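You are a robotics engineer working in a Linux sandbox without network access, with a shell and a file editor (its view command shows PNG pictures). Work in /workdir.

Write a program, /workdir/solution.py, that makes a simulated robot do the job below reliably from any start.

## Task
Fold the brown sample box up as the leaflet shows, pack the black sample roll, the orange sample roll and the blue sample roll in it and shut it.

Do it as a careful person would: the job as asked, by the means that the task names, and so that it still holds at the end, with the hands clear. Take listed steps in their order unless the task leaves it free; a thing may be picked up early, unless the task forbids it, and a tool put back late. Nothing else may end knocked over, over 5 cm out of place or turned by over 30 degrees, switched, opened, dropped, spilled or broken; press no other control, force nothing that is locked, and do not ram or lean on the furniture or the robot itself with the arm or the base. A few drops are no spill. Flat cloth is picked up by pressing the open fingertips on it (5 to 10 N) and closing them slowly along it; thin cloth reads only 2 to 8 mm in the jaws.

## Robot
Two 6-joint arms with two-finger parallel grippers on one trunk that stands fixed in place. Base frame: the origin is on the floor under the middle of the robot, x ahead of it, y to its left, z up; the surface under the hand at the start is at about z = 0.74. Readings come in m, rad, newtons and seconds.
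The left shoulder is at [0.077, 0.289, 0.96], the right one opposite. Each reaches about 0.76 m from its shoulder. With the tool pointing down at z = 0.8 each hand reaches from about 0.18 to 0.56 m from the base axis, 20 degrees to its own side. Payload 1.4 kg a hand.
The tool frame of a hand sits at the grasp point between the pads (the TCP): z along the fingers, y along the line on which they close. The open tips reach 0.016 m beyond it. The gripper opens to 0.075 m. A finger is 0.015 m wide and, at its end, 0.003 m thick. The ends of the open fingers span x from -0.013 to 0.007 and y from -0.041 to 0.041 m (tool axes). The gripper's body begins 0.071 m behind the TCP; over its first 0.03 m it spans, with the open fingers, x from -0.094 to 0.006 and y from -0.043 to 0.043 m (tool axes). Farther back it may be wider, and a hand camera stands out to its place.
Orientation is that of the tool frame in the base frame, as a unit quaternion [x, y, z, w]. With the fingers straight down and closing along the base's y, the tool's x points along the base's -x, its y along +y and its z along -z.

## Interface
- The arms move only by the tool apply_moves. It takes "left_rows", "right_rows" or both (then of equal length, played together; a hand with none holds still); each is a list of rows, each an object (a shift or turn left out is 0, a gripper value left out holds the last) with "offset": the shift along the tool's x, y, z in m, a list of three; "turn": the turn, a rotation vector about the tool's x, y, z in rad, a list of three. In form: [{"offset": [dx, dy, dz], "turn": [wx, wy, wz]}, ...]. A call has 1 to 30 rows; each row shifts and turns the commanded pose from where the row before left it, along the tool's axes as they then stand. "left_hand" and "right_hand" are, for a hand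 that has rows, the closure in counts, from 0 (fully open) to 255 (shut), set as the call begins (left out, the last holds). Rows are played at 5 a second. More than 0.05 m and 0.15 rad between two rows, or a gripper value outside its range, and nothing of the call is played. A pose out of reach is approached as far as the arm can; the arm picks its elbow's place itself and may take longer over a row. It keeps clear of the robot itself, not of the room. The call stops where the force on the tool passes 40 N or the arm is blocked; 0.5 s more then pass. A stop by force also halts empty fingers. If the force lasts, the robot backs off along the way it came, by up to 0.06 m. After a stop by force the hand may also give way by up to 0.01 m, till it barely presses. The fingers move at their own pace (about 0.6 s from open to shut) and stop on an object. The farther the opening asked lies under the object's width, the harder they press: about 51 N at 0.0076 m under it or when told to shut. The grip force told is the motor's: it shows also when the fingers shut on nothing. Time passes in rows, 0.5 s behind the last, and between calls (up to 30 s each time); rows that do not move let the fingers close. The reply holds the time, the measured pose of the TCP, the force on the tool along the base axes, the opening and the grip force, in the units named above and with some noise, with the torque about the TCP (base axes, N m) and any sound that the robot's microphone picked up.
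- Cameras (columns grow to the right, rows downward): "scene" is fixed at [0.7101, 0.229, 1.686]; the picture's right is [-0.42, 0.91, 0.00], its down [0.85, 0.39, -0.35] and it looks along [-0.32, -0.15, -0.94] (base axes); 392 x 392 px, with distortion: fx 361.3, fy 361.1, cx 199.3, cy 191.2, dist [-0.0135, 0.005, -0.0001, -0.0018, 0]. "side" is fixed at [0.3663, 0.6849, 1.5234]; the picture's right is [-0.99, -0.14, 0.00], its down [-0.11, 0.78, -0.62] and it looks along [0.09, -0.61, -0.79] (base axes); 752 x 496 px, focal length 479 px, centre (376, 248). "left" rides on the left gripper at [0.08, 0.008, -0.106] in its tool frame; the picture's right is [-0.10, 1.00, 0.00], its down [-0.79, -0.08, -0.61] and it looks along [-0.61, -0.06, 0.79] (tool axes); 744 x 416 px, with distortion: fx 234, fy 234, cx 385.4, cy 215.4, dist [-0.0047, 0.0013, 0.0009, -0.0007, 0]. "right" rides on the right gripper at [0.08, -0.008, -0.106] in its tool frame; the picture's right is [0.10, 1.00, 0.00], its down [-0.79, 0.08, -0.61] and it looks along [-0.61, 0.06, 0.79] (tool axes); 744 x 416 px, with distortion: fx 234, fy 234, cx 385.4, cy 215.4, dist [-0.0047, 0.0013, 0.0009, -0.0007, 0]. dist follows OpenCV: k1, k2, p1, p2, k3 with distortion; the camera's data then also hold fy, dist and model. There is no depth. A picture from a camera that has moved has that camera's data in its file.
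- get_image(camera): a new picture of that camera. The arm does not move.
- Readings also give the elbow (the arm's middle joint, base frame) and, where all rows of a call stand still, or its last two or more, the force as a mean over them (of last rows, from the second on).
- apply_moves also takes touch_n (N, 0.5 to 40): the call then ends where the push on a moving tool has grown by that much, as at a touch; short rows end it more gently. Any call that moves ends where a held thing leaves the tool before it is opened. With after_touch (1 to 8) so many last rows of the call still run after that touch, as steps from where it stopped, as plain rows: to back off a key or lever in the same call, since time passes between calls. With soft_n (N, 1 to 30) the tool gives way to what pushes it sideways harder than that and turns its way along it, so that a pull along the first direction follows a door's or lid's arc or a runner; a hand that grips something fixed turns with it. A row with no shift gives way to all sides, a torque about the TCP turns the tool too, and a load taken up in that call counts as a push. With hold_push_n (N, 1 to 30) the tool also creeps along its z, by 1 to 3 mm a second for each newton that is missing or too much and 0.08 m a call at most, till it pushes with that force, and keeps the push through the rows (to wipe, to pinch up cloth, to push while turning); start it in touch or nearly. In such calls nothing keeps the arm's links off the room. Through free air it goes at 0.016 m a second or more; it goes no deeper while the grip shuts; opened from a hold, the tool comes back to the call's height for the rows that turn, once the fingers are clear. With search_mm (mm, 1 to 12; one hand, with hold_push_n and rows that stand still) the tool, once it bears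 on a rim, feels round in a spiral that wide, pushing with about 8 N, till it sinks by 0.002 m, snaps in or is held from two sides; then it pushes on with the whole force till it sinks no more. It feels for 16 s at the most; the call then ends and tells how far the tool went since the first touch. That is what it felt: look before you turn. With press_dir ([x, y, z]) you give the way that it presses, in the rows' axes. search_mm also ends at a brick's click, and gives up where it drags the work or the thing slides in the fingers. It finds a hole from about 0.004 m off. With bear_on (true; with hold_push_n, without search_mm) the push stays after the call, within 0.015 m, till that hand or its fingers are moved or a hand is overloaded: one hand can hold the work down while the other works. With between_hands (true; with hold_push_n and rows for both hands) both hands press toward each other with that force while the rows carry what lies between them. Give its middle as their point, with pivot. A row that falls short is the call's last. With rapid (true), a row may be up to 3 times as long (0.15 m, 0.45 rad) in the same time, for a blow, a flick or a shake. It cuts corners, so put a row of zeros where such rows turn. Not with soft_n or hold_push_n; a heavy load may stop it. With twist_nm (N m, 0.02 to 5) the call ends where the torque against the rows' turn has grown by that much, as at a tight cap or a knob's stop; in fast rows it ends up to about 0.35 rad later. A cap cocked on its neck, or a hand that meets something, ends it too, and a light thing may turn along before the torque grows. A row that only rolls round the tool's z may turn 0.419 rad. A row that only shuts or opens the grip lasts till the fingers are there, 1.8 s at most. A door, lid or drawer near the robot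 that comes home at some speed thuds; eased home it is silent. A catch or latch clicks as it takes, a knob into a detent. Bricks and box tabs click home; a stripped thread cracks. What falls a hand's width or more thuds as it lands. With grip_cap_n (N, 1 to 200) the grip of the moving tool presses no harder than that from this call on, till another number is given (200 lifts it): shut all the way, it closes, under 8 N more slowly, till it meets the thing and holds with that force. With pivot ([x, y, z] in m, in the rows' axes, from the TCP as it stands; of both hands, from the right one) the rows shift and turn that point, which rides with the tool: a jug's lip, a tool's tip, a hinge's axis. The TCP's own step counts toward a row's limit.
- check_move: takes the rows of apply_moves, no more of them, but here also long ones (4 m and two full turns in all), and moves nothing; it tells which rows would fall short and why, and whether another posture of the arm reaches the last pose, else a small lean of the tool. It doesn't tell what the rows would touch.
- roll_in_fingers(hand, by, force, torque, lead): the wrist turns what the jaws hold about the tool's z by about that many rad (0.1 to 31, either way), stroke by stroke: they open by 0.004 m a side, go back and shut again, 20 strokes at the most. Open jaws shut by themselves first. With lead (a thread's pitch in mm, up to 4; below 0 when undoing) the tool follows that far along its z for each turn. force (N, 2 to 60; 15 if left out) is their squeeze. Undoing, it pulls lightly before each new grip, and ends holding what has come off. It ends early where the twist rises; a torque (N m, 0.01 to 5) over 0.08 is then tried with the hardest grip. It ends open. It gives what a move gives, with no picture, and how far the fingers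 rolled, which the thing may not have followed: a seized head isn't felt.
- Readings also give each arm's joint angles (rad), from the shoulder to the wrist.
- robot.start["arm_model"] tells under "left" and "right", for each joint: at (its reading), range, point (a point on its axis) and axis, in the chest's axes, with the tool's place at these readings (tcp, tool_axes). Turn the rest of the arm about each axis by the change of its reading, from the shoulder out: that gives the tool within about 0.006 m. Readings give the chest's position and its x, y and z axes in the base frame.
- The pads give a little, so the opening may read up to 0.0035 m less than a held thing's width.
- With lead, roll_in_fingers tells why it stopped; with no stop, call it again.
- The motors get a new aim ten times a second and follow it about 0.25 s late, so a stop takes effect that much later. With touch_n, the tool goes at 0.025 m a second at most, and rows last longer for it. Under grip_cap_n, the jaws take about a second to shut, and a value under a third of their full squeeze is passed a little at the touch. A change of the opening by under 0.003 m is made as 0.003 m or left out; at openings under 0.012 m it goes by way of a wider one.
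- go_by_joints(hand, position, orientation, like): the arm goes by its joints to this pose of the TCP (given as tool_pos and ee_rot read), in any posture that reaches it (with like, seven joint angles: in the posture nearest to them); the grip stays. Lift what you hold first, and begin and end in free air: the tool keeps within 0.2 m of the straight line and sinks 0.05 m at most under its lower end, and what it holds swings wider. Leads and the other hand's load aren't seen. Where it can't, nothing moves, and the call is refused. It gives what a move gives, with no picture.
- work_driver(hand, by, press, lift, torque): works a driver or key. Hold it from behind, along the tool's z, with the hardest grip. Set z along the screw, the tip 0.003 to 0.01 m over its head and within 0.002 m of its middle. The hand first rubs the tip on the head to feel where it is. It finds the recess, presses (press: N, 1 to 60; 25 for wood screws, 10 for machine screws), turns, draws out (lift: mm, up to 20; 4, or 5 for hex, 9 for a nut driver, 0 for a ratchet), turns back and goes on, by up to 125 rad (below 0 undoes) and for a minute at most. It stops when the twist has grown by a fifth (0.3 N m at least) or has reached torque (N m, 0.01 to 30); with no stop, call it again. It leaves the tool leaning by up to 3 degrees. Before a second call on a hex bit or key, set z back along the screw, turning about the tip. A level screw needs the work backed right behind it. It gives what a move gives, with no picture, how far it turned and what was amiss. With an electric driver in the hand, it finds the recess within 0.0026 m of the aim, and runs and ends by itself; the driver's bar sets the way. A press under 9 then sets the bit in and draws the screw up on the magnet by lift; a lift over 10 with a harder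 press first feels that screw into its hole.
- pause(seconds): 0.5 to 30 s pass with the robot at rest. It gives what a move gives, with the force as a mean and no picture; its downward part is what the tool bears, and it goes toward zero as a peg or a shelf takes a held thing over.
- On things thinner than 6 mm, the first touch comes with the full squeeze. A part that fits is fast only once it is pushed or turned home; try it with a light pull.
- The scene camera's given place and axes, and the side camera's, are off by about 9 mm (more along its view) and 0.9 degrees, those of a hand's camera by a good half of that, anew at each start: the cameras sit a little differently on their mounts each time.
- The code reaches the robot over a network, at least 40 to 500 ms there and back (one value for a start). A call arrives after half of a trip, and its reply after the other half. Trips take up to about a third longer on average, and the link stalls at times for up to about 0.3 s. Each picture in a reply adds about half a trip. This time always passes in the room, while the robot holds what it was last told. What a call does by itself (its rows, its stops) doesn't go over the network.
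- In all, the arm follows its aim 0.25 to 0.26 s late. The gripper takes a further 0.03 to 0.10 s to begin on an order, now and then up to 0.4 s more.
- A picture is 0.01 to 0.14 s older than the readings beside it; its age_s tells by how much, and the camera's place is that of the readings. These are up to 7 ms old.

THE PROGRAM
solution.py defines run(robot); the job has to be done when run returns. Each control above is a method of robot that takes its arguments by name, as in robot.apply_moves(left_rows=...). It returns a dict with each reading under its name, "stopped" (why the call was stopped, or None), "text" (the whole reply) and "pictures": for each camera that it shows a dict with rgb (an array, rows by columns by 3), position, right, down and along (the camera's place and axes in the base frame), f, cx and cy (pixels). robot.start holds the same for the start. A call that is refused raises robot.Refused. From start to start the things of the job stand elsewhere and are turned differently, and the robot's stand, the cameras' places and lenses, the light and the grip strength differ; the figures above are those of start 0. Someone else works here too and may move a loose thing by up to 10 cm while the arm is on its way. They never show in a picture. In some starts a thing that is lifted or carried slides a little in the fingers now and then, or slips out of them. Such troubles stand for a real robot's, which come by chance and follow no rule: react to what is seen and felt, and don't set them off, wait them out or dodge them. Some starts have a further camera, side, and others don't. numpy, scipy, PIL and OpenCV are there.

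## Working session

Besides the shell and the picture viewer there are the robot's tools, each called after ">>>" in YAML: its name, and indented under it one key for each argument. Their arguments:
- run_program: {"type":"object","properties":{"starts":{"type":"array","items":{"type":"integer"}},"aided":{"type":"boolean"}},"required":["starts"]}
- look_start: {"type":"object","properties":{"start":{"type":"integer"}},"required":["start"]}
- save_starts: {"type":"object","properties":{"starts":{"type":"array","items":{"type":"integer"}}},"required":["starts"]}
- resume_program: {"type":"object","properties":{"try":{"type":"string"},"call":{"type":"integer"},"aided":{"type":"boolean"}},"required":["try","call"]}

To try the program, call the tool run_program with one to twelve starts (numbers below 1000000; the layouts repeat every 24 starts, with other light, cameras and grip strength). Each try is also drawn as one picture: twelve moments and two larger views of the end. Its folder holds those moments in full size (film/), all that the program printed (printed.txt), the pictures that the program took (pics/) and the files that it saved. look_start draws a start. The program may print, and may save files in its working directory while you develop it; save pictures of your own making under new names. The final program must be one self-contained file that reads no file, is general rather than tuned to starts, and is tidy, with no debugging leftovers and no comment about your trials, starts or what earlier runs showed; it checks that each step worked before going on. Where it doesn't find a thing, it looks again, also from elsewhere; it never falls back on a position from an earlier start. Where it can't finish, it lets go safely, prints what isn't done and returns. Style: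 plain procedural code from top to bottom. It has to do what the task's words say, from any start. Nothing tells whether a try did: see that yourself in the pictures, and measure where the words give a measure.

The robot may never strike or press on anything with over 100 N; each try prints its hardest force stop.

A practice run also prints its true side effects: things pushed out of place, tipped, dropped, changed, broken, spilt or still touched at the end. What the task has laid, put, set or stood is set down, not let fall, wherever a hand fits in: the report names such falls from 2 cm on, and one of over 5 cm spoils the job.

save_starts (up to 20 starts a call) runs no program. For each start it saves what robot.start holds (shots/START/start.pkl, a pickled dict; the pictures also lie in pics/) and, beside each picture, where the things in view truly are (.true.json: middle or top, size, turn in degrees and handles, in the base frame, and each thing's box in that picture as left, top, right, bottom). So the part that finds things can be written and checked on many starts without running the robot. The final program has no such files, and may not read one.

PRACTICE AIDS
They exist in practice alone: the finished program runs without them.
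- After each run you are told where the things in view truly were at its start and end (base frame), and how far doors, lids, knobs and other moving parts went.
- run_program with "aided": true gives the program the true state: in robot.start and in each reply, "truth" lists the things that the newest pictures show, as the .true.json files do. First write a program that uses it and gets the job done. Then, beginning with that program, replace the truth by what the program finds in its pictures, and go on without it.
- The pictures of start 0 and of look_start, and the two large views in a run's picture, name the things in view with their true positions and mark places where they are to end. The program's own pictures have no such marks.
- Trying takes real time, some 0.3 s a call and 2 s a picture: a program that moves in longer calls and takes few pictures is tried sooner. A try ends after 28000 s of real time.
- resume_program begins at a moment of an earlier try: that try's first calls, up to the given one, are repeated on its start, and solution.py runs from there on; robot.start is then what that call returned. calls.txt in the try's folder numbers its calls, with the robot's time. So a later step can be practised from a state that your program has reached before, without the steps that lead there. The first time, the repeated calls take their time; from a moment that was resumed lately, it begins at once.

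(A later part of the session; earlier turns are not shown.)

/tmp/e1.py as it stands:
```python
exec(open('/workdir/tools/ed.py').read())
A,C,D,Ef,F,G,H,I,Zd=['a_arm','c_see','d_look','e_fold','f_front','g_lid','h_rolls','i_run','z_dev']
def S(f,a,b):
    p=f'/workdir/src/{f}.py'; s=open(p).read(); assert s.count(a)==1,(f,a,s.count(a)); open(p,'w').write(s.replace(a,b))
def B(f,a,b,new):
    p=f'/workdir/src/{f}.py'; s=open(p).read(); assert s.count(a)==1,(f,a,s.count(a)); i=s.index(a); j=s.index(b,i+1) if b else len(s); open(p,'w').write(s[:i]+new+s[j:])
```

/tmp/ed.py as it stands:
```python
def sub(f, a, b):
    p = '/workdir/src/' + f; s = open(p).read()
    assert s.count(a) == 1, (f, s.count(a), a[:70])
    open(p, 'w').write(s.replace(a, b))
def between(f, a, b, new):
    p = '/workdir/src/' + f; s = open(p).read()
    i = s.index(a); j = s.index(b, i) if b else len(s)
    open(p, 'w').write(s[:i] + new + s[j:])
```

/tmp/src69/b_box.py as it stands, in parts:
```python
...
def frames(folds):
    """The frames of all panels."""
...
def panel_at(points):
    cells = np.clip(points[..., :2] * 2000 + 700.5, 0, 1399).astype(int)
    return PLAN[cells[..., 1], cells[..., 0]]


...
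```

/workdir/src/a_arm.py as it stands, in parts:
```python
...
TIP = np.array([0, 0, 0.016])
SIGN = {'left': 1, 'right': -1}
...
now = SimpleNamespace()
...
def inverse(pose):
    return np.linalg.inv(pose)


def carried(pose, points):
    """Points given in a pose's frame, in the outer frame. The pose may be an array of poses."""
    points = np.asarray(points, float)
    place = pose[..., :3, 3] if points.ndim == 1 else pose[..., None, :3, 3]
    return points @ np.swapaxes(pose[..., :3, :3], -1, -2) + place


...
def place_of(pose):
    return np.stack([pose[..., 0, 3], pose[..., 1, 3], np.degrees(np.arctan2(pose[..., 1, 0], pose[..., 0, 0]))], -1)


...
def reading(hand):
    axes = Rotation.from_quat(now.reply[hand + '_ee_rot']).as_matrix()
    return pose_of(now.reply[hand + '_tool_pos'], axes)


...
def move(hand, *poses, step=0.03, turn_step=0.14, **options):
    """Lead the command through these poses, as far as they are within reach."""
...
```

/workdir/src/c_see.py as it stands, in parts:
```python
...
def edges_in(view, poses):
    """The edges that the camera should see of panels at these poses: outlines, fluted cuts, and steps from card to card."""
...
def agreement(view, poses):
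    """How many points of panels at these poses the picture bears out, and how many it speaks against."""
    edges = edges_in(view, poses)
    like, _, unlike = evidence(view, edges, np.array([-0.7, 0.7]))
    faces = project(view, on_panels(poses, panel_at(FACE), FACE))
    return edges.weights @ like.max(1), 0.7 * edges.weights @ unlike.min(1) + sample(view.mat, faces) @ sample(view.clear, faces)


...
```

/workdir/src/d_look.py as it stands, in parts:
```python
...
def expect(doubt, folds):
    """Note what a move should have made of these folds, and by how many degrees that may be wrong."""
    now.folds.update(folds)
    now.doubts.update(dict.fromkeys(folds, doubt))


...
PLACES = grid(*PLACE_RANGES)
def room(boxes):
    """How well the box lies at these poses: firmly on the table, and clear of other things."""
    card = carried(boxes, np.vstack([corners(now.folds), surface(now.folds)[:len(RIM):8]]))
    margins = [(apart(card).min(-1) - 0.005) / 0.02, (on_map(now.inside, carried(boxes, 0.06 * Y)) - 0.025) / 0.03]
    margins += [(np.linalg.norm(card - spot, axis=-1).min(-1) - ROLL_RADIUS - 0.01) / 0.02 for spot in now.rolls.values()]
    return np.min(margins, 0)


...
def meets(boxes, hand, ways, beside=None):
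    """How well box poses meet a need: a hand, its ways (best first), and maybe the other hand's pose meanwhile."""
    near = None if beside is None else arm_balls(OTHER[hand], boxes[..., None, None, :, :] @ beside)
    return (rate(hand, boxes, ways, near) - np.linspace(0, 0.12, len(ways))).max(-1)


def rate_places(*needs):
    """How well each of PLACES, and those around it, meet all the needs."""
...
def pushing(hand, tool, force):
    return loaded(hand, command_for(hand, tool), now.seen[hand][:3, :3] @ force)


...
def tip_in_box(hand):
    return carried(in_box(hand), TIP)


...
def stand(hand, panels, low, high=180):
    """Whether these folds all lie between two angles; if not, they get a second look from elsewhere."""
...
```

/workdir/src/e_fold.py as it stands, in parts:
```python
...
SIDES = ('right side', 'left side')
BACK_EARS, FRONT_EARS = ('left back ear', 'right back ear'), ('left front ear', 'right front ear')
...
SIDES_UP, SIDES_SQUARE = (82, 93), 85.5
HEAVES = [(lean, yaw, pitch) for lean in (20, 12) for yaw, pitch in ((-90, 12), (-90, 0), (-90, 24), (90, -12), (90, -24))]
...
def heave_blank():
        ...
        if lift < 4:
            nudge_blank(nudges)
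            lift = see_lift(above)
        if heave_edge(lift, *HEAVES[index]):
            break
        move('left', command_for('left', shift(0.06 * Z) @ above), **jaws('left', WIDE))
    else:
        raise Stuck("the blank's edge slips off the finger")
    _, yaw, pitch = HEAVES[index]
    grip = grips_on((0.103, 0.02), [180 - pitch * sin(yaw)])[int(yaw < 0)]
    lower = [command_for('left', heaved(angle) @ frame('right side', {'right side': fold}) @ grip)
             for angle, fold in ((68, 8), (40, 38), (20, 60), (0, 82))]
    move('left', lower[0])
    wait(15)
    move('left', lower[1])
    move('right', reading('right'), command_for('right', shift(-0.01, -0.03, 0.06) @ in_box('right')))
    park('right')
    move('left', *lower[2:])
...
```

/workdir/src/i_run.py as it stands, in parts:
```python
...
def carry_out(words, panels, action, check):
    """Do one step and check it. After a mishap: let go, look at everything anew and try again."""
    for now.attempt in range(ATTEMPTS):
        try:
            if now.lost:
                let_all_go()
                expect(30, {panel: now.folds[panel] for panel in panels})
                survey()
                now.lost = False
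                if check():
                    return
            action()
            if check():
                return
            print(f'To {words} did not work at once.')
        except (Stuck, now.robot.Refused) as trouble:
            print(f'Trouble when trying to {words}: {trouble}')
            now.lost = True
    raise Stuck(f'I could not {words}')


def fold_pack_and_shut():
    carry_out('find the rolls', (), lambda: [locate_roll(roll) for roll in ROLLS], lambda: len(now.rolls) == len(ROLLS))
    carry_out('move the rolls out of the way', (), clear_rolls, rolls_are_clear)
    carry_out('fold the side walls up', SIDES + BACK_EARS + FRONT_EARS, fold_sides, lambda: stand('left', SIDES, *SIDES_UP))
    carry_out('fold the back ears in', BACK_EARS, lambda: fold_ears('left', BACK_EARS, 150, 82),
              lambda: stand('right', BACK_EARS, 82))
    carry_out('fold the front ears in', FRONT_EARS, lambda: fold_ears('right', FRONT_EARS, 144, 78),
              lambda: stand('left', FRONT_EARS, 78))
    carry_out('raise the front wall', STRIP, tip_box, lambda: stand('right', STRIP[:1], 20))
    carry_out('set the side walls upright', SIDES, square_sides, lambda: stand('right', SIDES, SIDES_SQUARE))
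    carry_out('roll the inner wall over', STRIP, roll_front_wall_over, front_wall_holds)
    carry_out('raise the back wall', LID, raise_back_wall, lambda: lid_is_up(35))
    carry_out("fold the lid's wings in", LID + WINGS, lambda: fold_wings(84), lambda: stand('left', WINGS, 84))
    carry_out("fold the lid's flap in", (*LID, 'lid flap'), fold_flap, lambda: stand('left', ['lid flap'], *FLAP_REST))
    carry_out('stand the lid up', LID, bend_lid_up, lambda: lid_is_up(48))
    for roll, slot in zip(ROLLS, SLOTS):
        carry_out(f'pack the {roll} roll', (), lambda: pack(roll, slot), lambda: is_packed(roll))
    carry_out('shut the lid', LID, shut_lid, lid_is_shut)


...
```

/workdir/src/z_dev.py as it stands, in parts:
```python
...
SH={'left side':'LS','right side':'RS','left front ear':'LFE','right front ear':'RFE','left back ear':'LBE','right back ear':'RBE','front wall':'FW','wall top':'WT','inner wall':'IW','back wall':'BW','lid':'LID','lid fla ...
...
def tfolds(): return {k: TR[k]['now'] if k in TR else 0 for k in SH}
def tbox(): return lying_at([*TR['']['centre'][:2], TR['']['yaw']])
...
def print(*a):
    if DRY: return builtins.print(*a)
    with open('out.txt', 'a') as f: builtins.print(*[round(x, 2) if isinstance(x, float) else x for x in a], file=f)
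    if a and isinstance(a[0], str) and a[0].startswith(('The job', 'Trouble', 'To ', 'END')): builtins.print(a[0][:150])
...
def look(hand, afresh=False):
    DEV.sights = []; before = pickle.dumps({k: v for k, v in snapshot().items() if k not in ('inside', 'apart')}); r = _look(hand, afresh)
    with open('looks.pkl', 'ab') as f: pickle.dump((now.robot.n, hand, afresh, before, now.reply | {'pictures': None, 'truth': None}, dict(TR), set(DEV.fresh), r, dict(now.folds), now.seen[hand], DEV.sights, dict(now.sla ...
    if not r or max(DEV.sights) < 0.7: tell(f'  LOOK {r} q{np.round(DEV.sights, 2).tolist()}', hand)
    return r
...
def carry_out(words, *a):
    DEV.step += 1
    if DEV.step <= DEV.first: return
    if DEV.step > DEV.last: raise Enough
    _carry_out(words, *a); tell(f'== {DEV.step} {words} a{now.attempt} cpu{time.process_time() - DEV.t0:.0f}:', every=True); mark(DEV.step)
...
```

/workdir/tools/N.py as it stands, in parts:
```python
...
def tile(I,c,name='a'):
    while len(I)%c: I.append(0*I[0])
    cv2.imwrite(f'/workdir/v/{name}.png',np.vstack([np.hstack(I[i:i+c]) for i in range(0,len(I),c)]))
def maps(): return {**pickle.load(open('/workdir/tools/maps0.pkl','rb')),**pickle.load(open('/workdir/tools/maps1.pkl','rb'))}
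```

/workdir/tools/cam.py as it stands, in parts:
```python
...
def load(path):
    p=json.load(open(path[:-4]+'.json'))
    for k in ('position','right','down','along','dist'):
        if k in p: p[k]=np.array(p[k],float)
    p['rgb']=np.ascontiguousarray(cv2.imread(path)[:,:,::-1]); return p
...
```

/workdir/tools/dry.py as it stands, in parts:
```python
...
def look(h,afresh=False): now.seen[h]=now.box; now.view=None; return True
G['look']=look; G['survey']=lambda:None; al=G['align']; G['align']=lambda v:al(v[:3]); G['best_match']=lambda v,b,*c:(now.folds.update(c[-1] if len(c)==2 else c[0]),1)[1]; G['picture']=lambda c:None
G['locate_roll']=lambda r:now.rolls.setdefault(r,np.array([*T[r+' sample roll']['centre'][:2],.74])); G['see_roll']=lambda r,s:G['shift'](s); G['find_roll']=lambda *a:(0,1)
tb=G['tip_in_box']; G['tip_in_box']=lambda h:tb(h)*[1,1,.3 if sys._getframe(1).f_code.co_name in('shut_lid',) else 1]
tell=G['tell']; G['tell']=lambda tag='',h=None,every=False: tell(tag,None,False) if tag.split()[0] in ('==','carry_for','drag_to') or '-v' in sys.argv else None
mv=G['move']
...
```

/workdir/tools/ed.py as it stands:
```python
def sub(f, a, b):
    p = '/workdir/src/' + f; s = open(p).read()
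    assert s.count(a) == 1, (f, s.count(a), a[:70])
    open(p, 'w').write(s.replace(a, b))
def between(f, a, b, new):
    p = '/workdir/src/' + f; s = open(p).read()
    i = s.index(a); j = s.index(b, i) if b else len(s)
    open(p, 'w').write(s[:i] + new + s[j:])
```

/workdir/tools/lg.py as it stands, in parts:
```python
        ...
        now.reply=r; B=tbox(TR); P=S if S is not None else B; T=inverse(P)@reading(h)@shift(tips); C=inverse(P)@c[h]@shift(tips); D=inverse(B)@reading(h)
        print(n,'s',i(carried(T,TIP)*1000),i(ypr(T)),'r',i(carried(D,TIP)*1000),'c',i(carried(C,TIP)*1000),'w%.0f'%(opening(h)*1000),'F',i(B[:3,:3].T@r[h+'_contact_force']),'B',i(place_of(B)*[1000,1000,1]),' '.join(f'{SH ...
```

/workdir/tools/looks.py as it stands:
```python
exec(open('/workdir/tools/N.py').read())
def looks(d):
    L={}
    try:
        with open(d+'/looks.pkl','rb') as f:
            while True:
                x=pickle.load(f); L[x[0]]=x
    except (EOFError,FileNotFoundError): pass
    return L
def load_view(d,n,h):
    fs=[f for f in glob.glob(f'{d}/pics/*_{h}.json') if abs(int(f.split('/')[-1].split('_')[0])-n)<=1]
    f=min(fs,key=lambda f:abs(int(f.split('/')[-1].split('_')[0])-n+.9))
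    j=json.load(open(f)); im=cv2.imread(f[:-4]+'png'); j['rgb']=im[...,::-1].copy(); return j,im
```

```bash
cd /workdir; cat > /tmp/p2.py <<'E'
exec(open('/tmp/e1.py').read())
S(Ef,"for u, v in ((.119, -.1), (.12, -.05), (.12, 0), (.12, .05), (.119, .1), (.107, .18), (.107, .25))],",
"for u, v in ((.077, -.157), (.119, -.1), (.12, -.035), (.12, .035), (.119, .1), (.107, .18), (.107, .25), (.066, .305))],")
B(Ef,"    worth = np.minimum(rate_places(*needs), (0.15 - PLACES","        if here > min(0.25",'''    def central(places):
        return np.minimum((0.15 - places[..., 1]) / 0.1, (48 - places[..., 2]) / 30)

    worth = np.minimum(rate_places(*needs), central(PLACES))
    goals = worth > 0.6 * worth.max()
    for pushes in range(10):
        here = min(room(now.box), central(place_of(now.box)), *[meets(now.box, *need) for need in needs])
''')
E
python3 /tmp/p2.py; (python3 /tmp/t1.py $(seq 0 11) 1 1 > /tmp/o1 2>&1 & python3 /tmp/t1.py $(seq 12 23) > /tmp/o2 2>&1; wait); cat /tmp/o1 /tmp/o2 | cut -c1-220
cat > /tmp/t2.py <<'E'
exec(open('/workdir/tools/looks.py').read())
import time
M=maps()
for s in sys.argv[1:]:
    d='/workdir/runs/069_start'+s; L=looks(d); slant={h:np.zeros(3) for h in SIGN}; out={h:[] for h in SIGN}
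    for n,x in L.items():
        if not x[2] or x[5][''].get('tilt',0)>2: continue
        h=x[1]; vars(now).update(pickle.loads(x[3])); now.reply=x[4]; now.slant=slant; now.scene_fix=np.eye(4)
        if now.box[2,2]<.99: continue
        fs=sorted(glob.glob(f'{d}/pics/*_{h}.json')); P=reading(h)
        js=[(np.linalg.norm(np.array(json.load(open(f))['position'])-carried(P,(.08,.008*SIGN[h],-.106))),abs(int(f.split('/')[-1].split('_')[0])-n),f) for f in fs]
        f=min([j for j in js if j[1]<=4],key=lambda j:j[0]+.0005*j[1])[2]; j=json.load(open(f)); j['rgb']=cv2.imread(f[:-4]+'png')[...,::-1].copy()
        now.robot=SimpleNamespace(get_image=lambda camera:{'pictures':{camera:j}}); now.seen[h]=now.box
        ok=look(h,True); e=tip_in_box(h)-carried(inverse(tbox(x[5]))@reading(h),TIP)
        T=tfolds(x[5]); fe=max([(abs(now.folds[k]-T[k]),SH[k]) for k in T if k in x[6]] or [(0,'')]); fo=max([(abs(x[8][k]-T[k]),SH[k]) for k in T if k in x[6]] or [(0,'')])
        out[h].append(f"{n}{'' if ok else 'X'}:{e[2]*1000:.0f}({np.degrees(slant[h][0]):.0f},{np.degrees(slant[h][1]):.0f})"+(f'{fe[1]}{fe[0]:.0f}/{fo[0]:.0f}' if max(fe[0],fo[0])>7 else ''))
    for h in SIGN: print(s,h[0],*out[h],flush=True)
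E
(python3 /tmp/t2.py 18 22 4 19 > /tmp/o1 2>&1 & python3 /tmp/t2.py 11 9 > /tmp/o2 2>&1; wait); cat /tmp/o1 /tmp/o2
```

```text
<class 'dict'> dict_keys(['command', 'cast', 'seen', 'rolls', 'hold', 'clicked', 'attempt', 'lost', 'folds', 'doubts', 'inside', 'apart', 'tips', 'box'])
0 [401, 146, -11] l(40,320)x6>[391,107,-5] l(110,180)x3>[380,103,-1] 4.33 0.66 0.80 1.3s
1 [503, 89, -5] l(-40,320)x3>[502,79,-1] r(40,-175)x2>[495,95,-3] l(-40,320)x2>[495,87,0] r(40,-175)x2>[490,98,-2] l(40,320)x2>[488,86,0] r(80,-157)x2>[481,87,-2] l(40,320)x2>[479,76,-1] l(69,305)x8>[470,69,12] l(110,180
2 [506, 41, 7] l(122,100)x12>[448,46,31] 3.00 0.38 1.00 1.1s
3 [458, 199, 0] l(40,320)x12>[448,111,11] l(110,180)x9>[408,82,25] 4.00 0.91 1.00 1.3s
4 [405, 128, 8] l(110,180)x7>[375,107,19] 5.00 0.91 0.83 0.8s
5 [400, 94, 35] 1.52 0.97 1.00 0.8s
6 [483, 25, -7] l(110,180)x12>[439,26,13] l(110,180)x8>[412,32,25] 2.17 0.74 1.00 1.0s
7 [407, -28, -30] l(110,180)x12>[400,-11,-3] l(110,180)x11>[372,6,17] 2.67 0.88 0.67 1.5s
8 [438, 66, 10] l(110,180)x10>[398,60,26] 3.33 0.91 0.99 1.1s
9 [455, 127, -16] l(110,180)x12>[407,105,5] 5.50 0.33 1.00 1.2s
10 [504, 25, 19] l(122,100)x12>[413,-10,27] 2.17 0.57 1.00 1.0s
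11 [458, 132, -26] l(-40,320)x12>[453,85,-5] l(122,100)x12>[393,110,14] 5.17 0.76 0.99 1.4s
1 [503, 89, -5] l(-40,320)x3>[503,78,-1] r(40,-175)x2>[497,91,-3] l(40,320)x2>[495,82,-1] r(40,-175)x2>[488,98,-4] l(40,320)x3>[484,79,-1] r(40,-175)x2>[476,95,-3] l(69,305)x9>[473,88,12] l(110,180)x11>[427,51,27] 1.00 0
1 [503, 89, -5] l(-40,320)x3>[502,80,-2] r(40,-175)x2>[497,91,-3] l(-40,320)x2>[497,86,-1] r(40,-175)x2>[490,101,-3] l(40,320)x3>[486,83,-1] r(80,-157)x2>[477,85,-5] l(-40,320)x2>[478,78,-2] l(40,320)x2>[475,63,0] l(69,3
<class 'dict'> dict_keys(['command', 'cast', 'seen', 'rolls', 'hold', 'clicked', 'attempt', 'lost', 'folds', 'doubts', 'inside', 'apart', 'tips', 'box'])
12 [500, 218, 8] l(110,180)x12>[465,181,29] l(122,100)x12>[387,96,28] 2.33 0.97 0.99 1.4s
13 [521, 204, 61] l(123,35)x12>[487,102,46] l(123,35)x6>[454,55,35] 2.83 0.60 1.00 1.0s
14 [496, 73, 6] l(122,100)x11>[428,87,22] r(-80,-157)x4>[442,97,28] 1.67 0.47 1.00 0.9s
15 [402, 117, -34] l(110,250)x12>[379,113,-13] l(69,305)x7>[377,107,-1] 4.50 0.71 0.72 1.2s
16 [401, 112, 2] 6.33 0.46 0.97 0.9s
17 [454, 226, -16] l(-40,320)x12>[453,131,-4] l(110,180)x11>[392,108,11] 4.26 0.59 0.96 0.9s
18 [450, 85, 36] 3.00 0.84 1.00 0.8s
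19 [418, 223, -8] l(40,320)x12>[403,134,5] l(110,180)x9>[376,105,23] 1.77 0.97 0.99 0.8s
20 [494, 133, 18] l(122,100)x12>[415,96,30] 3.67 0.91 1.00 1.3s
21 [473, 61, -4] l(123,35)x11>[371,110,-7] 5.83 0.46 0.46 1.0s
22 [448, 253, -10] l(40,320)x12>[433,162,4] l(110,180)x12>[375,127,20] 2.67 0.91 0.87 1.3s
23 [423, 93, 11] l(110,250)x10>[402,77,26] 3.50 0.91 1.00 0.9s
Traceback (most recent call last):
  File "/tmp/t2.py", line 12, in <module>
    f=min([j for j in js if j[1]<=4],key=lambda j:j[0]+.0005*j[1])[2]; j=json.load(open(f)); j['rgb']=cv2.imread(f[:-4]+'png')[...,::-1].copy()
      ~~~^^^^^^^^^^^^^^^^^^^^^^^^^^^^^^^^^^^^^^^^^^^^^^^^^^^^^^^^^
ValueError: min() iterable argument is empty
Traceback (most recent call last):
  File "/tmp/t2.py", line 12, in <module>
    f=min([j for j in js if j[1]<=4],key=lambda j:j[0]+.0005*j[1])[2]; j=json.load(open(f)); j['rgb']=cv2.imread(f[:-4]+'png')[...,::-1].copy()
      ~~~^^^^^^^^^^^^^^^^^^^^^^^^^^^^^^^^^^^^^^^^^^^^^^^^^^^^^^^^^
ValueError: min() iterable argument is empty
```

```bash
cd /workdir; cat > /tmp/p2.py <<'E'
exec(open('/tmp/e1.py').read())
S(Ef,"# spots on the blank's edge, with the heading into the card","# spots on the blank's edge, with the heading into the card; the last is on its face, for when something stands too near")
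S(Ef,"for v, inward in ((-.172, 90), (.3175, -90))]]","for v, inward in ((-.172, 90), (.3175, -90))], (-.02, .065, 180)]")
S(Ef,"    free = room(boxes) >","    short[-3:] += 0.06\n    free = room(boxes) >")
S(Ef,"    move(hand, *[pushing(hand, each, -4 * Z) for each in","    press = 10 if panel_at(carried(outside, TIP)) < 255 else 4\n    move(hand, *[pushing(hand, each, -press * Z) for each in")
E
python3 /tmp/p2.py; python3 /tmp/t1.py 1 1 14 21 2 | cut -c1-220; ls runs/069_start18/pics | tail -3; sed -n 225,240p runs/069_start18/calls.txt | cut -c1-100
```

```text
<class 'dict'> dict_keys(['command', 'cast', 'seen', 'rolls', 'hold', 'clicked', 'attempt', 'lost', 'folds', 'doubts', 'inside', 'apart', 'tips', 'box'])
1 [503, 89, -5] l(-17,65)x12>[389,101,-7] l(110,180)x3>[382,102,-2] 3.00 0.58 0.82 1.1s
1 [503, 89, -5] l(-17,65)x12>[391,102,-4] 2.50 0.26 0.97 0.8s
14 [496, 73, 6] l(122,100)x11>[433,86,23] 1.50 0.32 0.40 0.8s
21 [473, 61, -4] l(123,35)x11>[372,105,-4] 5.67 0.61 0.52 0.9s
2 [506, 41, 7] l(122,100)x12>[440,52,25] r(40,-175)x4>[431,80,29] 2.50 0.79 1.00 1.2s
358_left.png
359_right.json
359_right.png
225 482.7 s apply_moves
226 485.7 s apply_moves
227 485.9 s get_image
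228 492.1 s apply_moves
229 493.0 s apply_moves
230 498.8 s apply_moves
231 499.0 s get_image
232 501.1 s apply_moves
233 502.1 s apply_moves
234 503.0 s apply_moves
235 503.2 s get_image
236 504.8 s apply_moves
237 505.9 s apply_moves
238 507.6 s apply_moves
239 511.2 s apply_moves
240 519.9 s pause
```

```bash
cd /workdir; sed -i 's/if j\[1\]<=4\]/if j[1]<=25]/; s/j\[0\]+.0005\*j\[1\]/j[0]+.00002*j[1]/' /tmp/t2.py; (python3 /tmp/t2.py 18 22 4 19 > /tmp/o1 2>&1 & python3 /tmp/t2.py 11 9 > /tmp/o2 2>&1; wait); cat /tmp/o1 /tmp/o2
```

```text
18 l 57:1(-0,-2) 93:-1(-0,1) 113:0(-0,-0) 122:2(-0,-1) 141:1(0,-1) 167:0(-0,-0) 180:-1(-1,-0) 227:-4(-1,-0)RFE108/2 275X:-0(-1,-0)LBE15/13
18 r 50:-7(1,-3) 116:2(0,-3) 163:2(-0,-3)RBE109/3 186X:0(-0,-3) 205:-14(1,-3) 231:9(1,-3) 249:-9(-1,-5)LBE16/16 251:-0(-4,-0)LBE16/16 255X:0(-4,-0)LBE16/16 271:-13(1,-2)LBE16/15 281X:0(1,-2)LBE13/12
Traceback (most recent call last):
  File "/tmp/t2.py", line 12, in <module>
    f=min([j for j in js if j[1]<=25],key=lambda j:j[0]+.00002*j[1])[2]; j=json.load(open(f)); j['rgb']=cv2.imread(f[:-4]+'png')[...,::-1].copy()
      ~~~^^^^^^^^^^^^^^^^^^^^^^^^^^^^^^^^^^^^^^^^^^^^^^^^^^^^^^^^^^^
ValueError: min() iterable argument is empty
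Traceback (most recent call last):
  File "/tmp/t2.py", line 12, in <module>
    f=min([j for j in js if j[1]<=25],key=lambda j:j[0]+.00002*j[1])[2]; j=json.load(open(f)); j['rgb']=cv2.imread(f[:-4]+'png')[...,::-1].copy()
      ~~~^^^^^^^^^^^^^^^^^^^^^^^^^^^^^^^^^^^^^^^^^^^^^^^^^^^^^^^^^^^
ValueError: min() iterable argument is empty
```

```bash
cd /workdir; for s in 18 22 11; do echo $s $(grep -c get_image runs/069_start$s/calls.txt) $(ls runs/069_start$s/pics/*.png | grep -v /000_ | wc -l); done; ls runs/069_start11/pics/*.png | xargs -n1 basename | tr '\n' ' ' | cut -c1-900; echo; grep get_image runs/069_start11/calls.txt | cut -d' ' -f1 | tr '\n' ' ' | cut -c1-500
```

```text
18 65 65
22 52 52
11 132 132
000_left.png 000_right.png 000_scene.png 000_side.png 004_scene.png 005_scene.png 006_left.png 007_right.png 008_scene.png 009_scene.png 010_scene.png 013_right.png 017_right.png 033_right.png 038_right.png 053_scene.png 054_scene.png 055_scene.png 059_left.png 061_left.png 067_left.png 070_left.png 072_left.png 078_left.png 081_left.png 083_left.png 091_left.png 094_left.png 096_left.png 105_left.png 108_left.png 110_left.png 119_left.png 124_right.png 132_left.png 136_left.png 160_left.png 169_left.png 174_left.png 177_left.png 182_left.png 194_left.png 198_left.png 201_right.png 208_left.png 211_left.png 216_left.png 224_left.png 227_left.png 231_left.png 237_left.png 245_left.png 251_right.png 256_left.png 260_left.png 267_left.png 272_left.png 279_right.png 283_right.png 288_right.png 296_right.png 300_right.png 304_right.png 309_right.png 317_right.png 323_left.png 328_right.png 33

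3 4 5 6 7 8 9 12 15 28 32 44 45 46 49 51 56 58 60 65 67 69 76 78 80 88 90 92 100 104 110 114 135 142 146 149 154 164 167 170 176 179 184 191 194 198 203 210 216 220 224 231 235 242 246 251 258 261 265 270 277 283 287 291 301 304 308 314 340 343 346 352 373 376 380 383 390 394 400 422 437 440 444 452 455 469 472 474 479 483 494 497 499 504 507 518 521 523 528 531 542 545 547 551 555 566 569 573 586 590 593 596 600 605 609 619 621 624 628 633 637 648 650 653 656 661 665 675 678 684 720 723 
```

```bash
cd /workdir; python3 - <<'E'
s=open('tools/looks.py').read(); s=s[:s.index('def load_view')]+'''def shot_of(d,n):
    calls=[int(l.split()[0]) for l in open(d+'/calls.txt') if 'get_image' in l]
    f=[f for f in sorted(glob.glob(d+'/pics/*.json')) if '/000_' not in f and 'true' not in f][calls.index(n)]
    j=json.load(open(f)); j['rgb']=cv2.imread(f[:-4]+'png')[...,::-1].copy(); j['file']=f; return j
'''
open('tools/looks.py','w').write(s)
s=open('/tmp/t2.py').read(); i=s.index('        fs=sorted'); j=s.index('        now.robot=')
open('/tmp/t2.py','w').write(s[:i]+"        j=shot_of(d,n); assert h in j['file']\n"+s[j:])
E
(python3 /tmp/t2.py 18 22 4 19 > /tmp/o1 2>&1 & python3 /tmp/t2.py 11 9 > /tmp/o2 2>&1; wait); cat /tmp/o1 /tmp/o2
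```

```text
18 l 57:1(-0,-2) 93:-1(-0,1) 113:0(-0,-0) 122:2(-0,-1) 141:1(0,-1) 167:1(-0,-0) 180:1(-0,-1) 227:-1(-1,-0) 275:1(-0,-1)LBE13/13
18 r 50:-7(1,-3) 116:2(0,-3) 163:-6(2,-3) 186:5(0,-2) 205:2(-1,-3) 231:-4(1,-2) 249:0(1,-4)LBE16/16 251:0(0,-3)LBE16/16 255:-5(2,-2)LBE16/16 271:-4(1,-2)LBE15/15 281:1(0,-2)LBE12/12
22 l 67:0(-0,-1) 74:1(0,-1) 76:1(0,-1) 83:0(-0,-1) 85:2(0,-2) 91:0(0,-2) 93:1(0,-2) 99:6(3,-4) 101:2(1,-2) 107:5(2,-4) 128:2(0,-1)LFE70/75 130:1(0,0)LFE75/75 133:2(1,-1)LFE75/75 139:6(2,-3)LFE75/75 141:2(1,-2)LFE75/75 147:5(2,-3)LFE75/75 149:3(1,-2)LFE75/75 155:2(1,-2)LFE75/75 165:1(1,2)LFE72/72 195:1(1,1)LFE48/50 197:0(1,-0)LFE50/50
22 r 111:-11(5,-4) 159:-11(6,-4)LFE75/72 201:-10(7,-3)LFE20/21
4 l 57:1(1,1) 82:-3(3,1) 95:-1(-1,-1) 104:-4(-1,-0) 117:-0(1,-0) 127:4(0,1) 146:2(2,2) 171:-1(1,-0) 184:3(0,1) 228:-0(0,-1) 253:1(1,1)
4 r 50:-5(1,1) 120:-2(1,0) 167:-0(0,0) 190:-1(2,0) 207:1(1,-1) 232:-3(2,0) 249:-2(0,0) 259:4(1,-0)
19 l 66:7(-0,3) 73:4(1,4) 84:1(4,8) 113:-2(3,6)RS75/8 115:-3(4,4)LBE8/8 126:-3(4,6)LBE9/13 155:1(4,4)LFE18/18 157:2(3,1)LFE18/18
19 r 77:-1(4,1) 119:-5(3,2)LBE8/8 161:-6(3,3)
11 l 49:5(-3,0) 56:1(-4,-0) 58:2(-3,0) 65:1(-3,0) 67:1(-3,0) 76:0(-3,0) 78:1(-3,1) 88:0(-3,0) 90:0(-3,0) 100:1(-3,0) 110:-4(-3,-3) 146:4(-1,2) 154:-3(-2,2) 167:1(-3,-1) 176:-2(-3,-3) 194:2(-2,-2) 220:5(-2,-1) 235:-1(-3,-3) 283:1(-3,-1) 308:-1(-2,-2) 343:5(-3,0)IW24/26 346:-0(-3,-3)IW28/50 376:0(-3,-1)WT13/14 394:1(-2,-2)IW66/66 422:-2(-3,-3) 437:5(-2,1) 472:-3(-0,-0) 479:-7(1,-4) 497:-6(-2,1) 504:1(-1,-4) 521:-0(-2,-1) 528:-9(0,-3) 545:-5(-1,1) 547:-5(-1,1) 551:-14(2,-4) 569:-5(-1,0) 573:-2(-1,-5) 586:-3(-1,1) 684:7(-2,-5) 723:-0(-3,-1)FL10/10
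11 r 104:-10(2,-3) 170:-1(-1,-3) 216:-9(2,-4) 287:-5(1,-3) 304:-3(1,-4) 314:1(-0,-3) 352:-6(1,-3)WT53/53 380:-4(2,-4)WT73/67 400:3(-0,-3)IW66/66 440:-2(1,-3) 605:-1(-1,-3) 619:-3(1,-3) 633:-2(-1,-2) 648:-3(1,-4) 661:1(-1,-4) 675:-3(1,-4) 678:3(-2,-2)
9 l 63:-5(-1,7) 73:-1(-1,6) 75:9(2,4) 85:10(1,4) 87:8(1,4) 94:6(0,4) 96:9(1,4) 106:1(4,2) 108:8(2,4) 115:3(5,3) 126:-6(-4,3) 154:1(-1,6)LBE11/74 156:2(-1,7)RS77/75 159:1(-3,8)RS73/74 176:12(3,8)LFE17/17 178:7(1,7)LFE17/17 181:7(-1,6)LS9/9 189:5(-1,5)LS9/9
9 r 119:-3(2,-1) 193:-2(2,-1)LFE38/9
```

```bash
cd /workdir; cat > tools/relook.py <<'E'
exec(open('/workdir/tools/looks.py').read())
I=[]
for a in sys.argv[1:]:
    r,s,n=a.split(':'); d=f'/workdir/runs/{int(r):03d}_start'+s; n=int(n); x=looks(d)[n]; h=x[1]
    now.slant={h:np.zeros(3) for h in SIGN}; now.scene_fix=np.eye(4); vars(now).update(pickle.loads(x[3])); now.reply=x[4]; j=shot_of(d,n)
    now.robot=SimpleNamespace(get_image=lambda camera:{'pictures':{camera:j}}); f=lambda F:' '.join(f'{SH[k]}{v:.0f}' for k,v in F.items() if abs(v)>2)
    print(a,h,'prior',f(now.folds),'doubts',f({k:v for k,v in now.doubts.items() if v>4})); ok=look(h,x[2]); print(ok,'seen',f(now.folds),'| true',f(tfolds(x[5])),'slant',np.degrees(now.slant[h]))
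    im=j['rgb'][...,::-1].copy(); e=edges_in(now.view,now.seen[h]@frames(now.folds)); print(agreement(now.view,now.seen[h]@frames(now.folds)),agreement(now.view,now.seen[h]@frames(tfolds(x[5]))))
    for p,k in zip(e.pixels,e.kinds): cv2.circle(im,tuple(np.int32(p).tolist()),1,[(0,0,255),(255,0,0),(0,255,255)][k],-1)
    I.append(im)
tile(I,2 if len(I)>1 else 1)
E
python3 tools/relook.py 69:19:113 69:9:156 69:11:346 69:11:551
```

```text
69:19:113 left prior LS3 RFE7 LFE-12 RBE40 LBE-8 doubts RS12 LS12 RFE30 LFE30 RBE30 LBE30
True seen LBE-8 | true LS2 slant [3.612 3.616 0.   ]
(np.float64(128.33722354865702), np.float64(11.638991898393416)) (np.float64(113.72990841371826), np.float64(24.395715774773684))
69:9:156 left prior RS75 LS7 RFE14 RBE8 LBE-11 doubts RS12 LS12 RFE8 RBE4 LBE30
True seen RS76 LS2 RFE64 RBE7 LBE-11 | true LS9 slant [-0.607  5.136  0.   ]
(np.float64(120.27798802902556), np.float64(22.80708371222075)) (np.float64(116.06759774763427), np.float64(22.17952815080701))
69:11:346 left prior RS82 LS85 RFE85 LFE86 RBE90 LBE90 FW49 WT49 IW55 BW5 LID-2 doubts FW8 WT8 IW8
True seen RS82 LS87 RFE85 LFE86 RBE90 LBE89 FW58 WT-3 IW-3 BW5 LID-2 | true LS89 RS82 LFE86 RFE85 LBE90 RBE89 FW53 WT47 BW5 slant [-2.238 -2.653  0.   ]
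(np.float64(166.81076541455042), np.float64(5.202522072203145)) (np.float64(165.94595128976644), np.float64(4.4734396434253805))
69:11:551 left prior RS91 LS90 RFE90 LFE90 RBE90 LBE90 FW90 WT79 IW100 BW40 RW92 LW85 doubts 
True seen RS91 LS90 RFE90 LFE90 RBE90 LBE90 FW90 WT79 IW100 BW40 RW91 LW85 | true LS91 RS88 LFE90 RFE90 LBE90 RBE89 FW90 WT81 IW100 BW41 LW88 RW87 slant [ 1.969 -3.515  0.   ]
(np.float64(123.24124546889976), np.float64(11.89897444812492)) (np.float64(104.73385239318337), np.float64(17.51741816060206))
```

View /workdir/v/a.png

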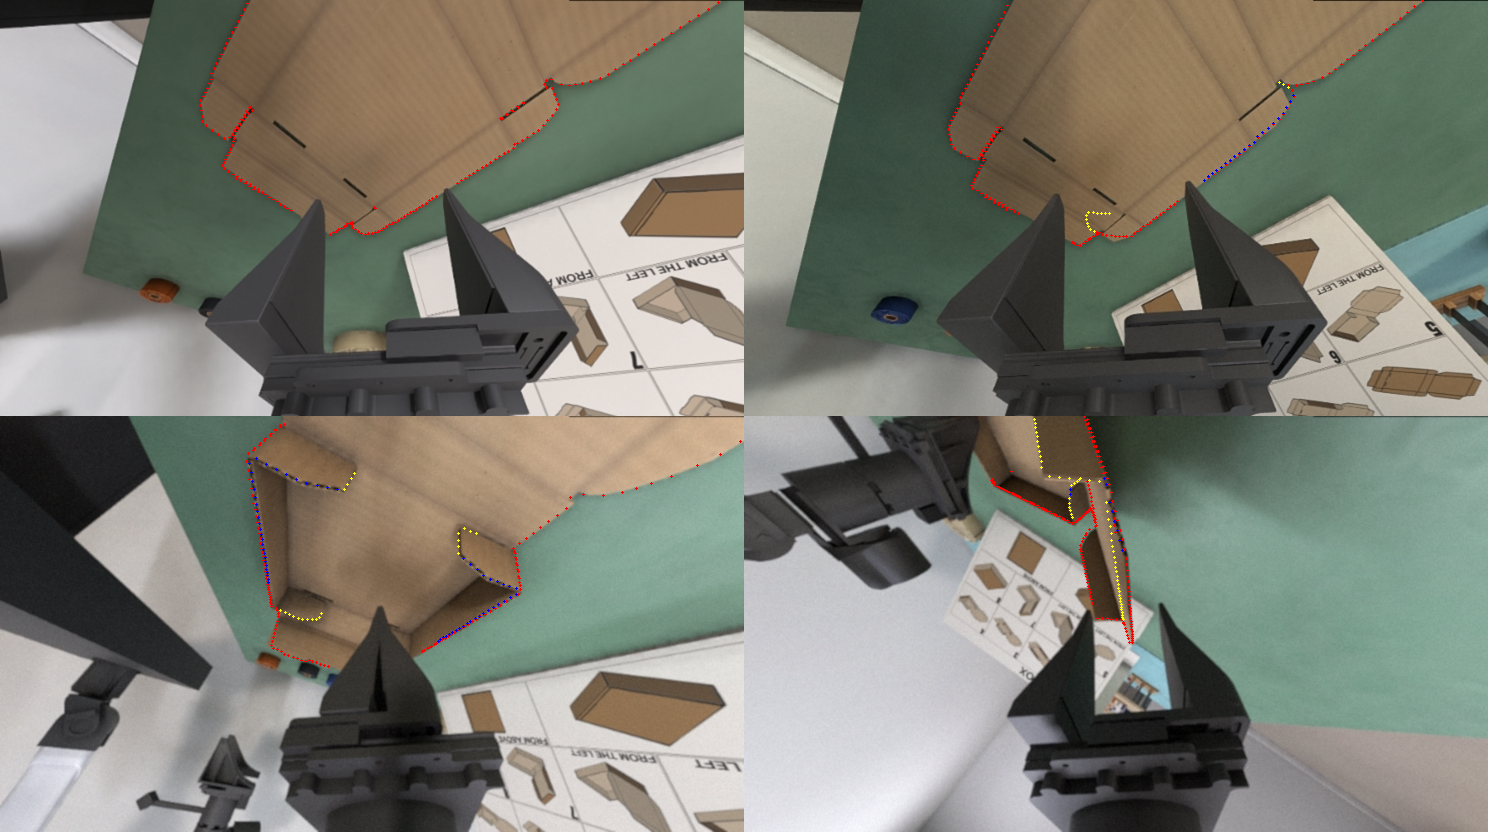

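```bash
cd /workdir; cat > /tmp/p2.py <<'E'
exec(open('/tmp/e1.py').read())
S(I,"carry_out('fold the side walls up', SIDES + BACK_EARS + FRONT_EARS, fold_sides, lambda: stand('left', SIDES, *SIDES_UP))",
"carry_out('fold the side walls up', (), fold_sides, lambda: now.folds['right side'] > 35 and stand('left', SIDES, *SIDES_UP))")
S(Ef,"    _, yaw, pitch = HEAVES[index]\n","    expect(15, {'left side': 35, 'right side': 20})\n    _, yaw, pitch = HEAVES[index]\n")
S(I,"expect(30, {panel","expect(15, {panel")
s=open('tools/dry.py').read()
s=s.replace("G['picture']=lambda c:None","pic=G['picture']; G['picture']=lambda c,s=None:pic(c,s) if s else None; G['see_lift']=lambda a:(G['travel']('left',G['command_for']('left',a),.8),2)[1]")
s=s.replace("G['find_roll']=lambda *a:(0,1)","G['find_roll']=lambda v,r,s:(now.rolls.get(r),1)").replace("'drag_to'","'push_blank'").replace("in('shut_lid',)","in('',)")
s=s.replace("(now.folds.update(c[-1] if len(c)==2 else c[0]),1)[1]","(now.folds.update(c[-1] if len(c)==2 else c[0]),int(len(c)==2))[1]")
open('tools/dry.py','w').write(s)
E
python3 /tmp/p2.py; ./mk i2; (python3 tools/dry.py 1 > /tmp/o1 2>&1 & python3 tools/dry.py 22 > /tmp/o2 2>&1; wait); cat /tmp/o1 /tmp/o2 | cut -c1-170
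```

```text
0 t0 == 1 find the rolls a0 cpu4:  box[495,88,-4]
   !!! arms right -0.007 ['travel', 'pick_roll', 'set_aside']
   !!! arms right -0.057 ['correct', 'pick_roll', 'set_aside']
   !!! arms right -0.052 ['set_aside', 'clear_rolls', 'carry_out']
39 t64 == 2 move the rolls out of the way a0 cpu4:  box[495,88,-4]
46 t82  push_blank  box[383,98,-6]
76 t158  carry_for LS35 RS80 box[383,98,-6]
80 t185  carry_for RS88 RFE-18 RBE-18 box[478,80,5]
90 t207  carry_for LS88 box[378,55,50]
94 t236  carry_for LFE-18 LBE-18 box[390,80,-5]
98 t245 == 3 fold the side walls up a0 cpu9:  box[390,80,-5]
   poor way choose right 4 0.12
128 t337 == 4 fold the back ears in a0 cpu9: LBE90 RBE90 box[390,80,-5]
135 t354  carry_for  box[378,-20,15]
166 t445 == 5 fold the front ears in a0 cpu11: LFE86 RFE86 box[378,-20,15]
176 t477  carry_for FW28 box[390,55,10]
180 t488 == 6 raise the front wall a0 cpu12:  box[390,55,10]
181 t490 == 7 set the side walls upright a0 cpu12:  box[390,55,10]
212 t547 == 8 roll the inner wall over a0 cpu12: LFE90 RFE90 FW89 WT79 IW100 box[390,55,10]
234 t616 == 9 raise the back wall a0 cpu13: BW36 LID10 box[390,55,10]
236 t620  carry_for  box[390,55,30]
251 t681  carry_for RW90 box[415,55,-20]
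266 t707  carry_for LW59 box[428,55,10]
280 t764 == 10 fold the lid's wings in a0 cpu21: LW90 box[428,55,10]
293 t814 == 11 fold the lid's flap in a0 cpu21: FL82 box[428,55,10]
295 t817  carry_for  box[390,30,5]
309 t872 == 12 stand the lid up a0 cpu22: BW47 box[390,30,5]
329 t907 == 13 pack the black roll a0 cpu22:  box[390,30,5]
345 t935 == 14 pack the orange roll a0 cpu23:  box[390,30,5]
361 t962 == 15 pack the blue roll a0 cpu23:  box[390,30,5]
395 t1051 == 16 shut the lid a0 cpu23: BW88 LID90 FL88 box[390,30,5]
END step 16 t1054 LS89 RS89 LFE90 RFE90 LBE90 RBE90 FW89 WT79 IW100 BW88 LID90 FL88 LW90 RW90
0 t0 == 1 find the rolls a0 cpu4:  box[437,265,-9]
39 t68 == 2 move the rolls out of the way a0 cpu4:  box[437,265,-9]
46 t86  push_blank  box[417,173,4]
51 t96  push_blank  box[418,79,16]
57 t109  push_blank  box[389,81,25]
88 t184  carry_for LS35 RS80 box[390,80,25]
92 t212  carry_for RS88 RFE-18 RBE-18 box[453,80,25]
101 t226  carry_for LS88 box[390,80,55]
105 t255  carry_for LFE-18 LBE-18 box[390,80,-5]
109 t264 == 3 fold the side walls up a0 cpu10:  box[390,80,-5]
   poor way choose right 4 0.12
139 t355 == 4 fold the back ears in a0 cpu11: LBE90 RBE90 box[390,80,-5]
146 t373  carry_for  box[378,-20,15]
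177 t464 == 5 fold the front ears in a0 cpu13: LFE86 RFE86 box[378,-20,15]
187 t496  carry_for FW28 box[390,55,10]
191 t507 == 6 raise the front wall a0 cpu14:  box[390,55,10]
192 t509 == 7 set the side walls upright a0 cpu14:  box[390,55,10]
223 t566 == 8 roll the inner wall over a0 cpu14: LFE90 RFE90 FW89 WT79 IW100 box[390,55,10]
245 t635 == 9 raise the back wall a0 cpu15: BW36 LID10 box[390,55,10]
247 t638  carry_for  box[390,55,30]
262 t699  carry_for RW90 box[415,55,-20]
277 t726  carry_for LW59 box[428,55,10]
291 t783 == 10 fold the lid's wings in a0 cpu23: LW90 box[428,55,10]
304 t833 == 11 fold the lid's flap in a0 cpu23: FL82 box[428,55,10]
306 t836  carry_for  box[390,30,5]
320 t891 == 12 stand the lid up a0 cpu25: BW47 box[390,30,5]
340 t925 == 13 pack the black roll a0 cpu25:  box[390,30,5]
356 t953 == 14 pack the orange roll a0 cpu25:  box[390,30,5]
372 t980 == 15 pack the blue roll a0 cpu25:  box[390,30,5]
406 t1069 == 16 shut the lid a0 cpu26: BW88 LID90 FL88 box[390,30,5]
END step 16 t1072 LS89 RS89 LFE90 RFE90 LBE90 RBE90 FW89 WT79 IW100 BW88 LID90 FL88 LW90 RW90
```

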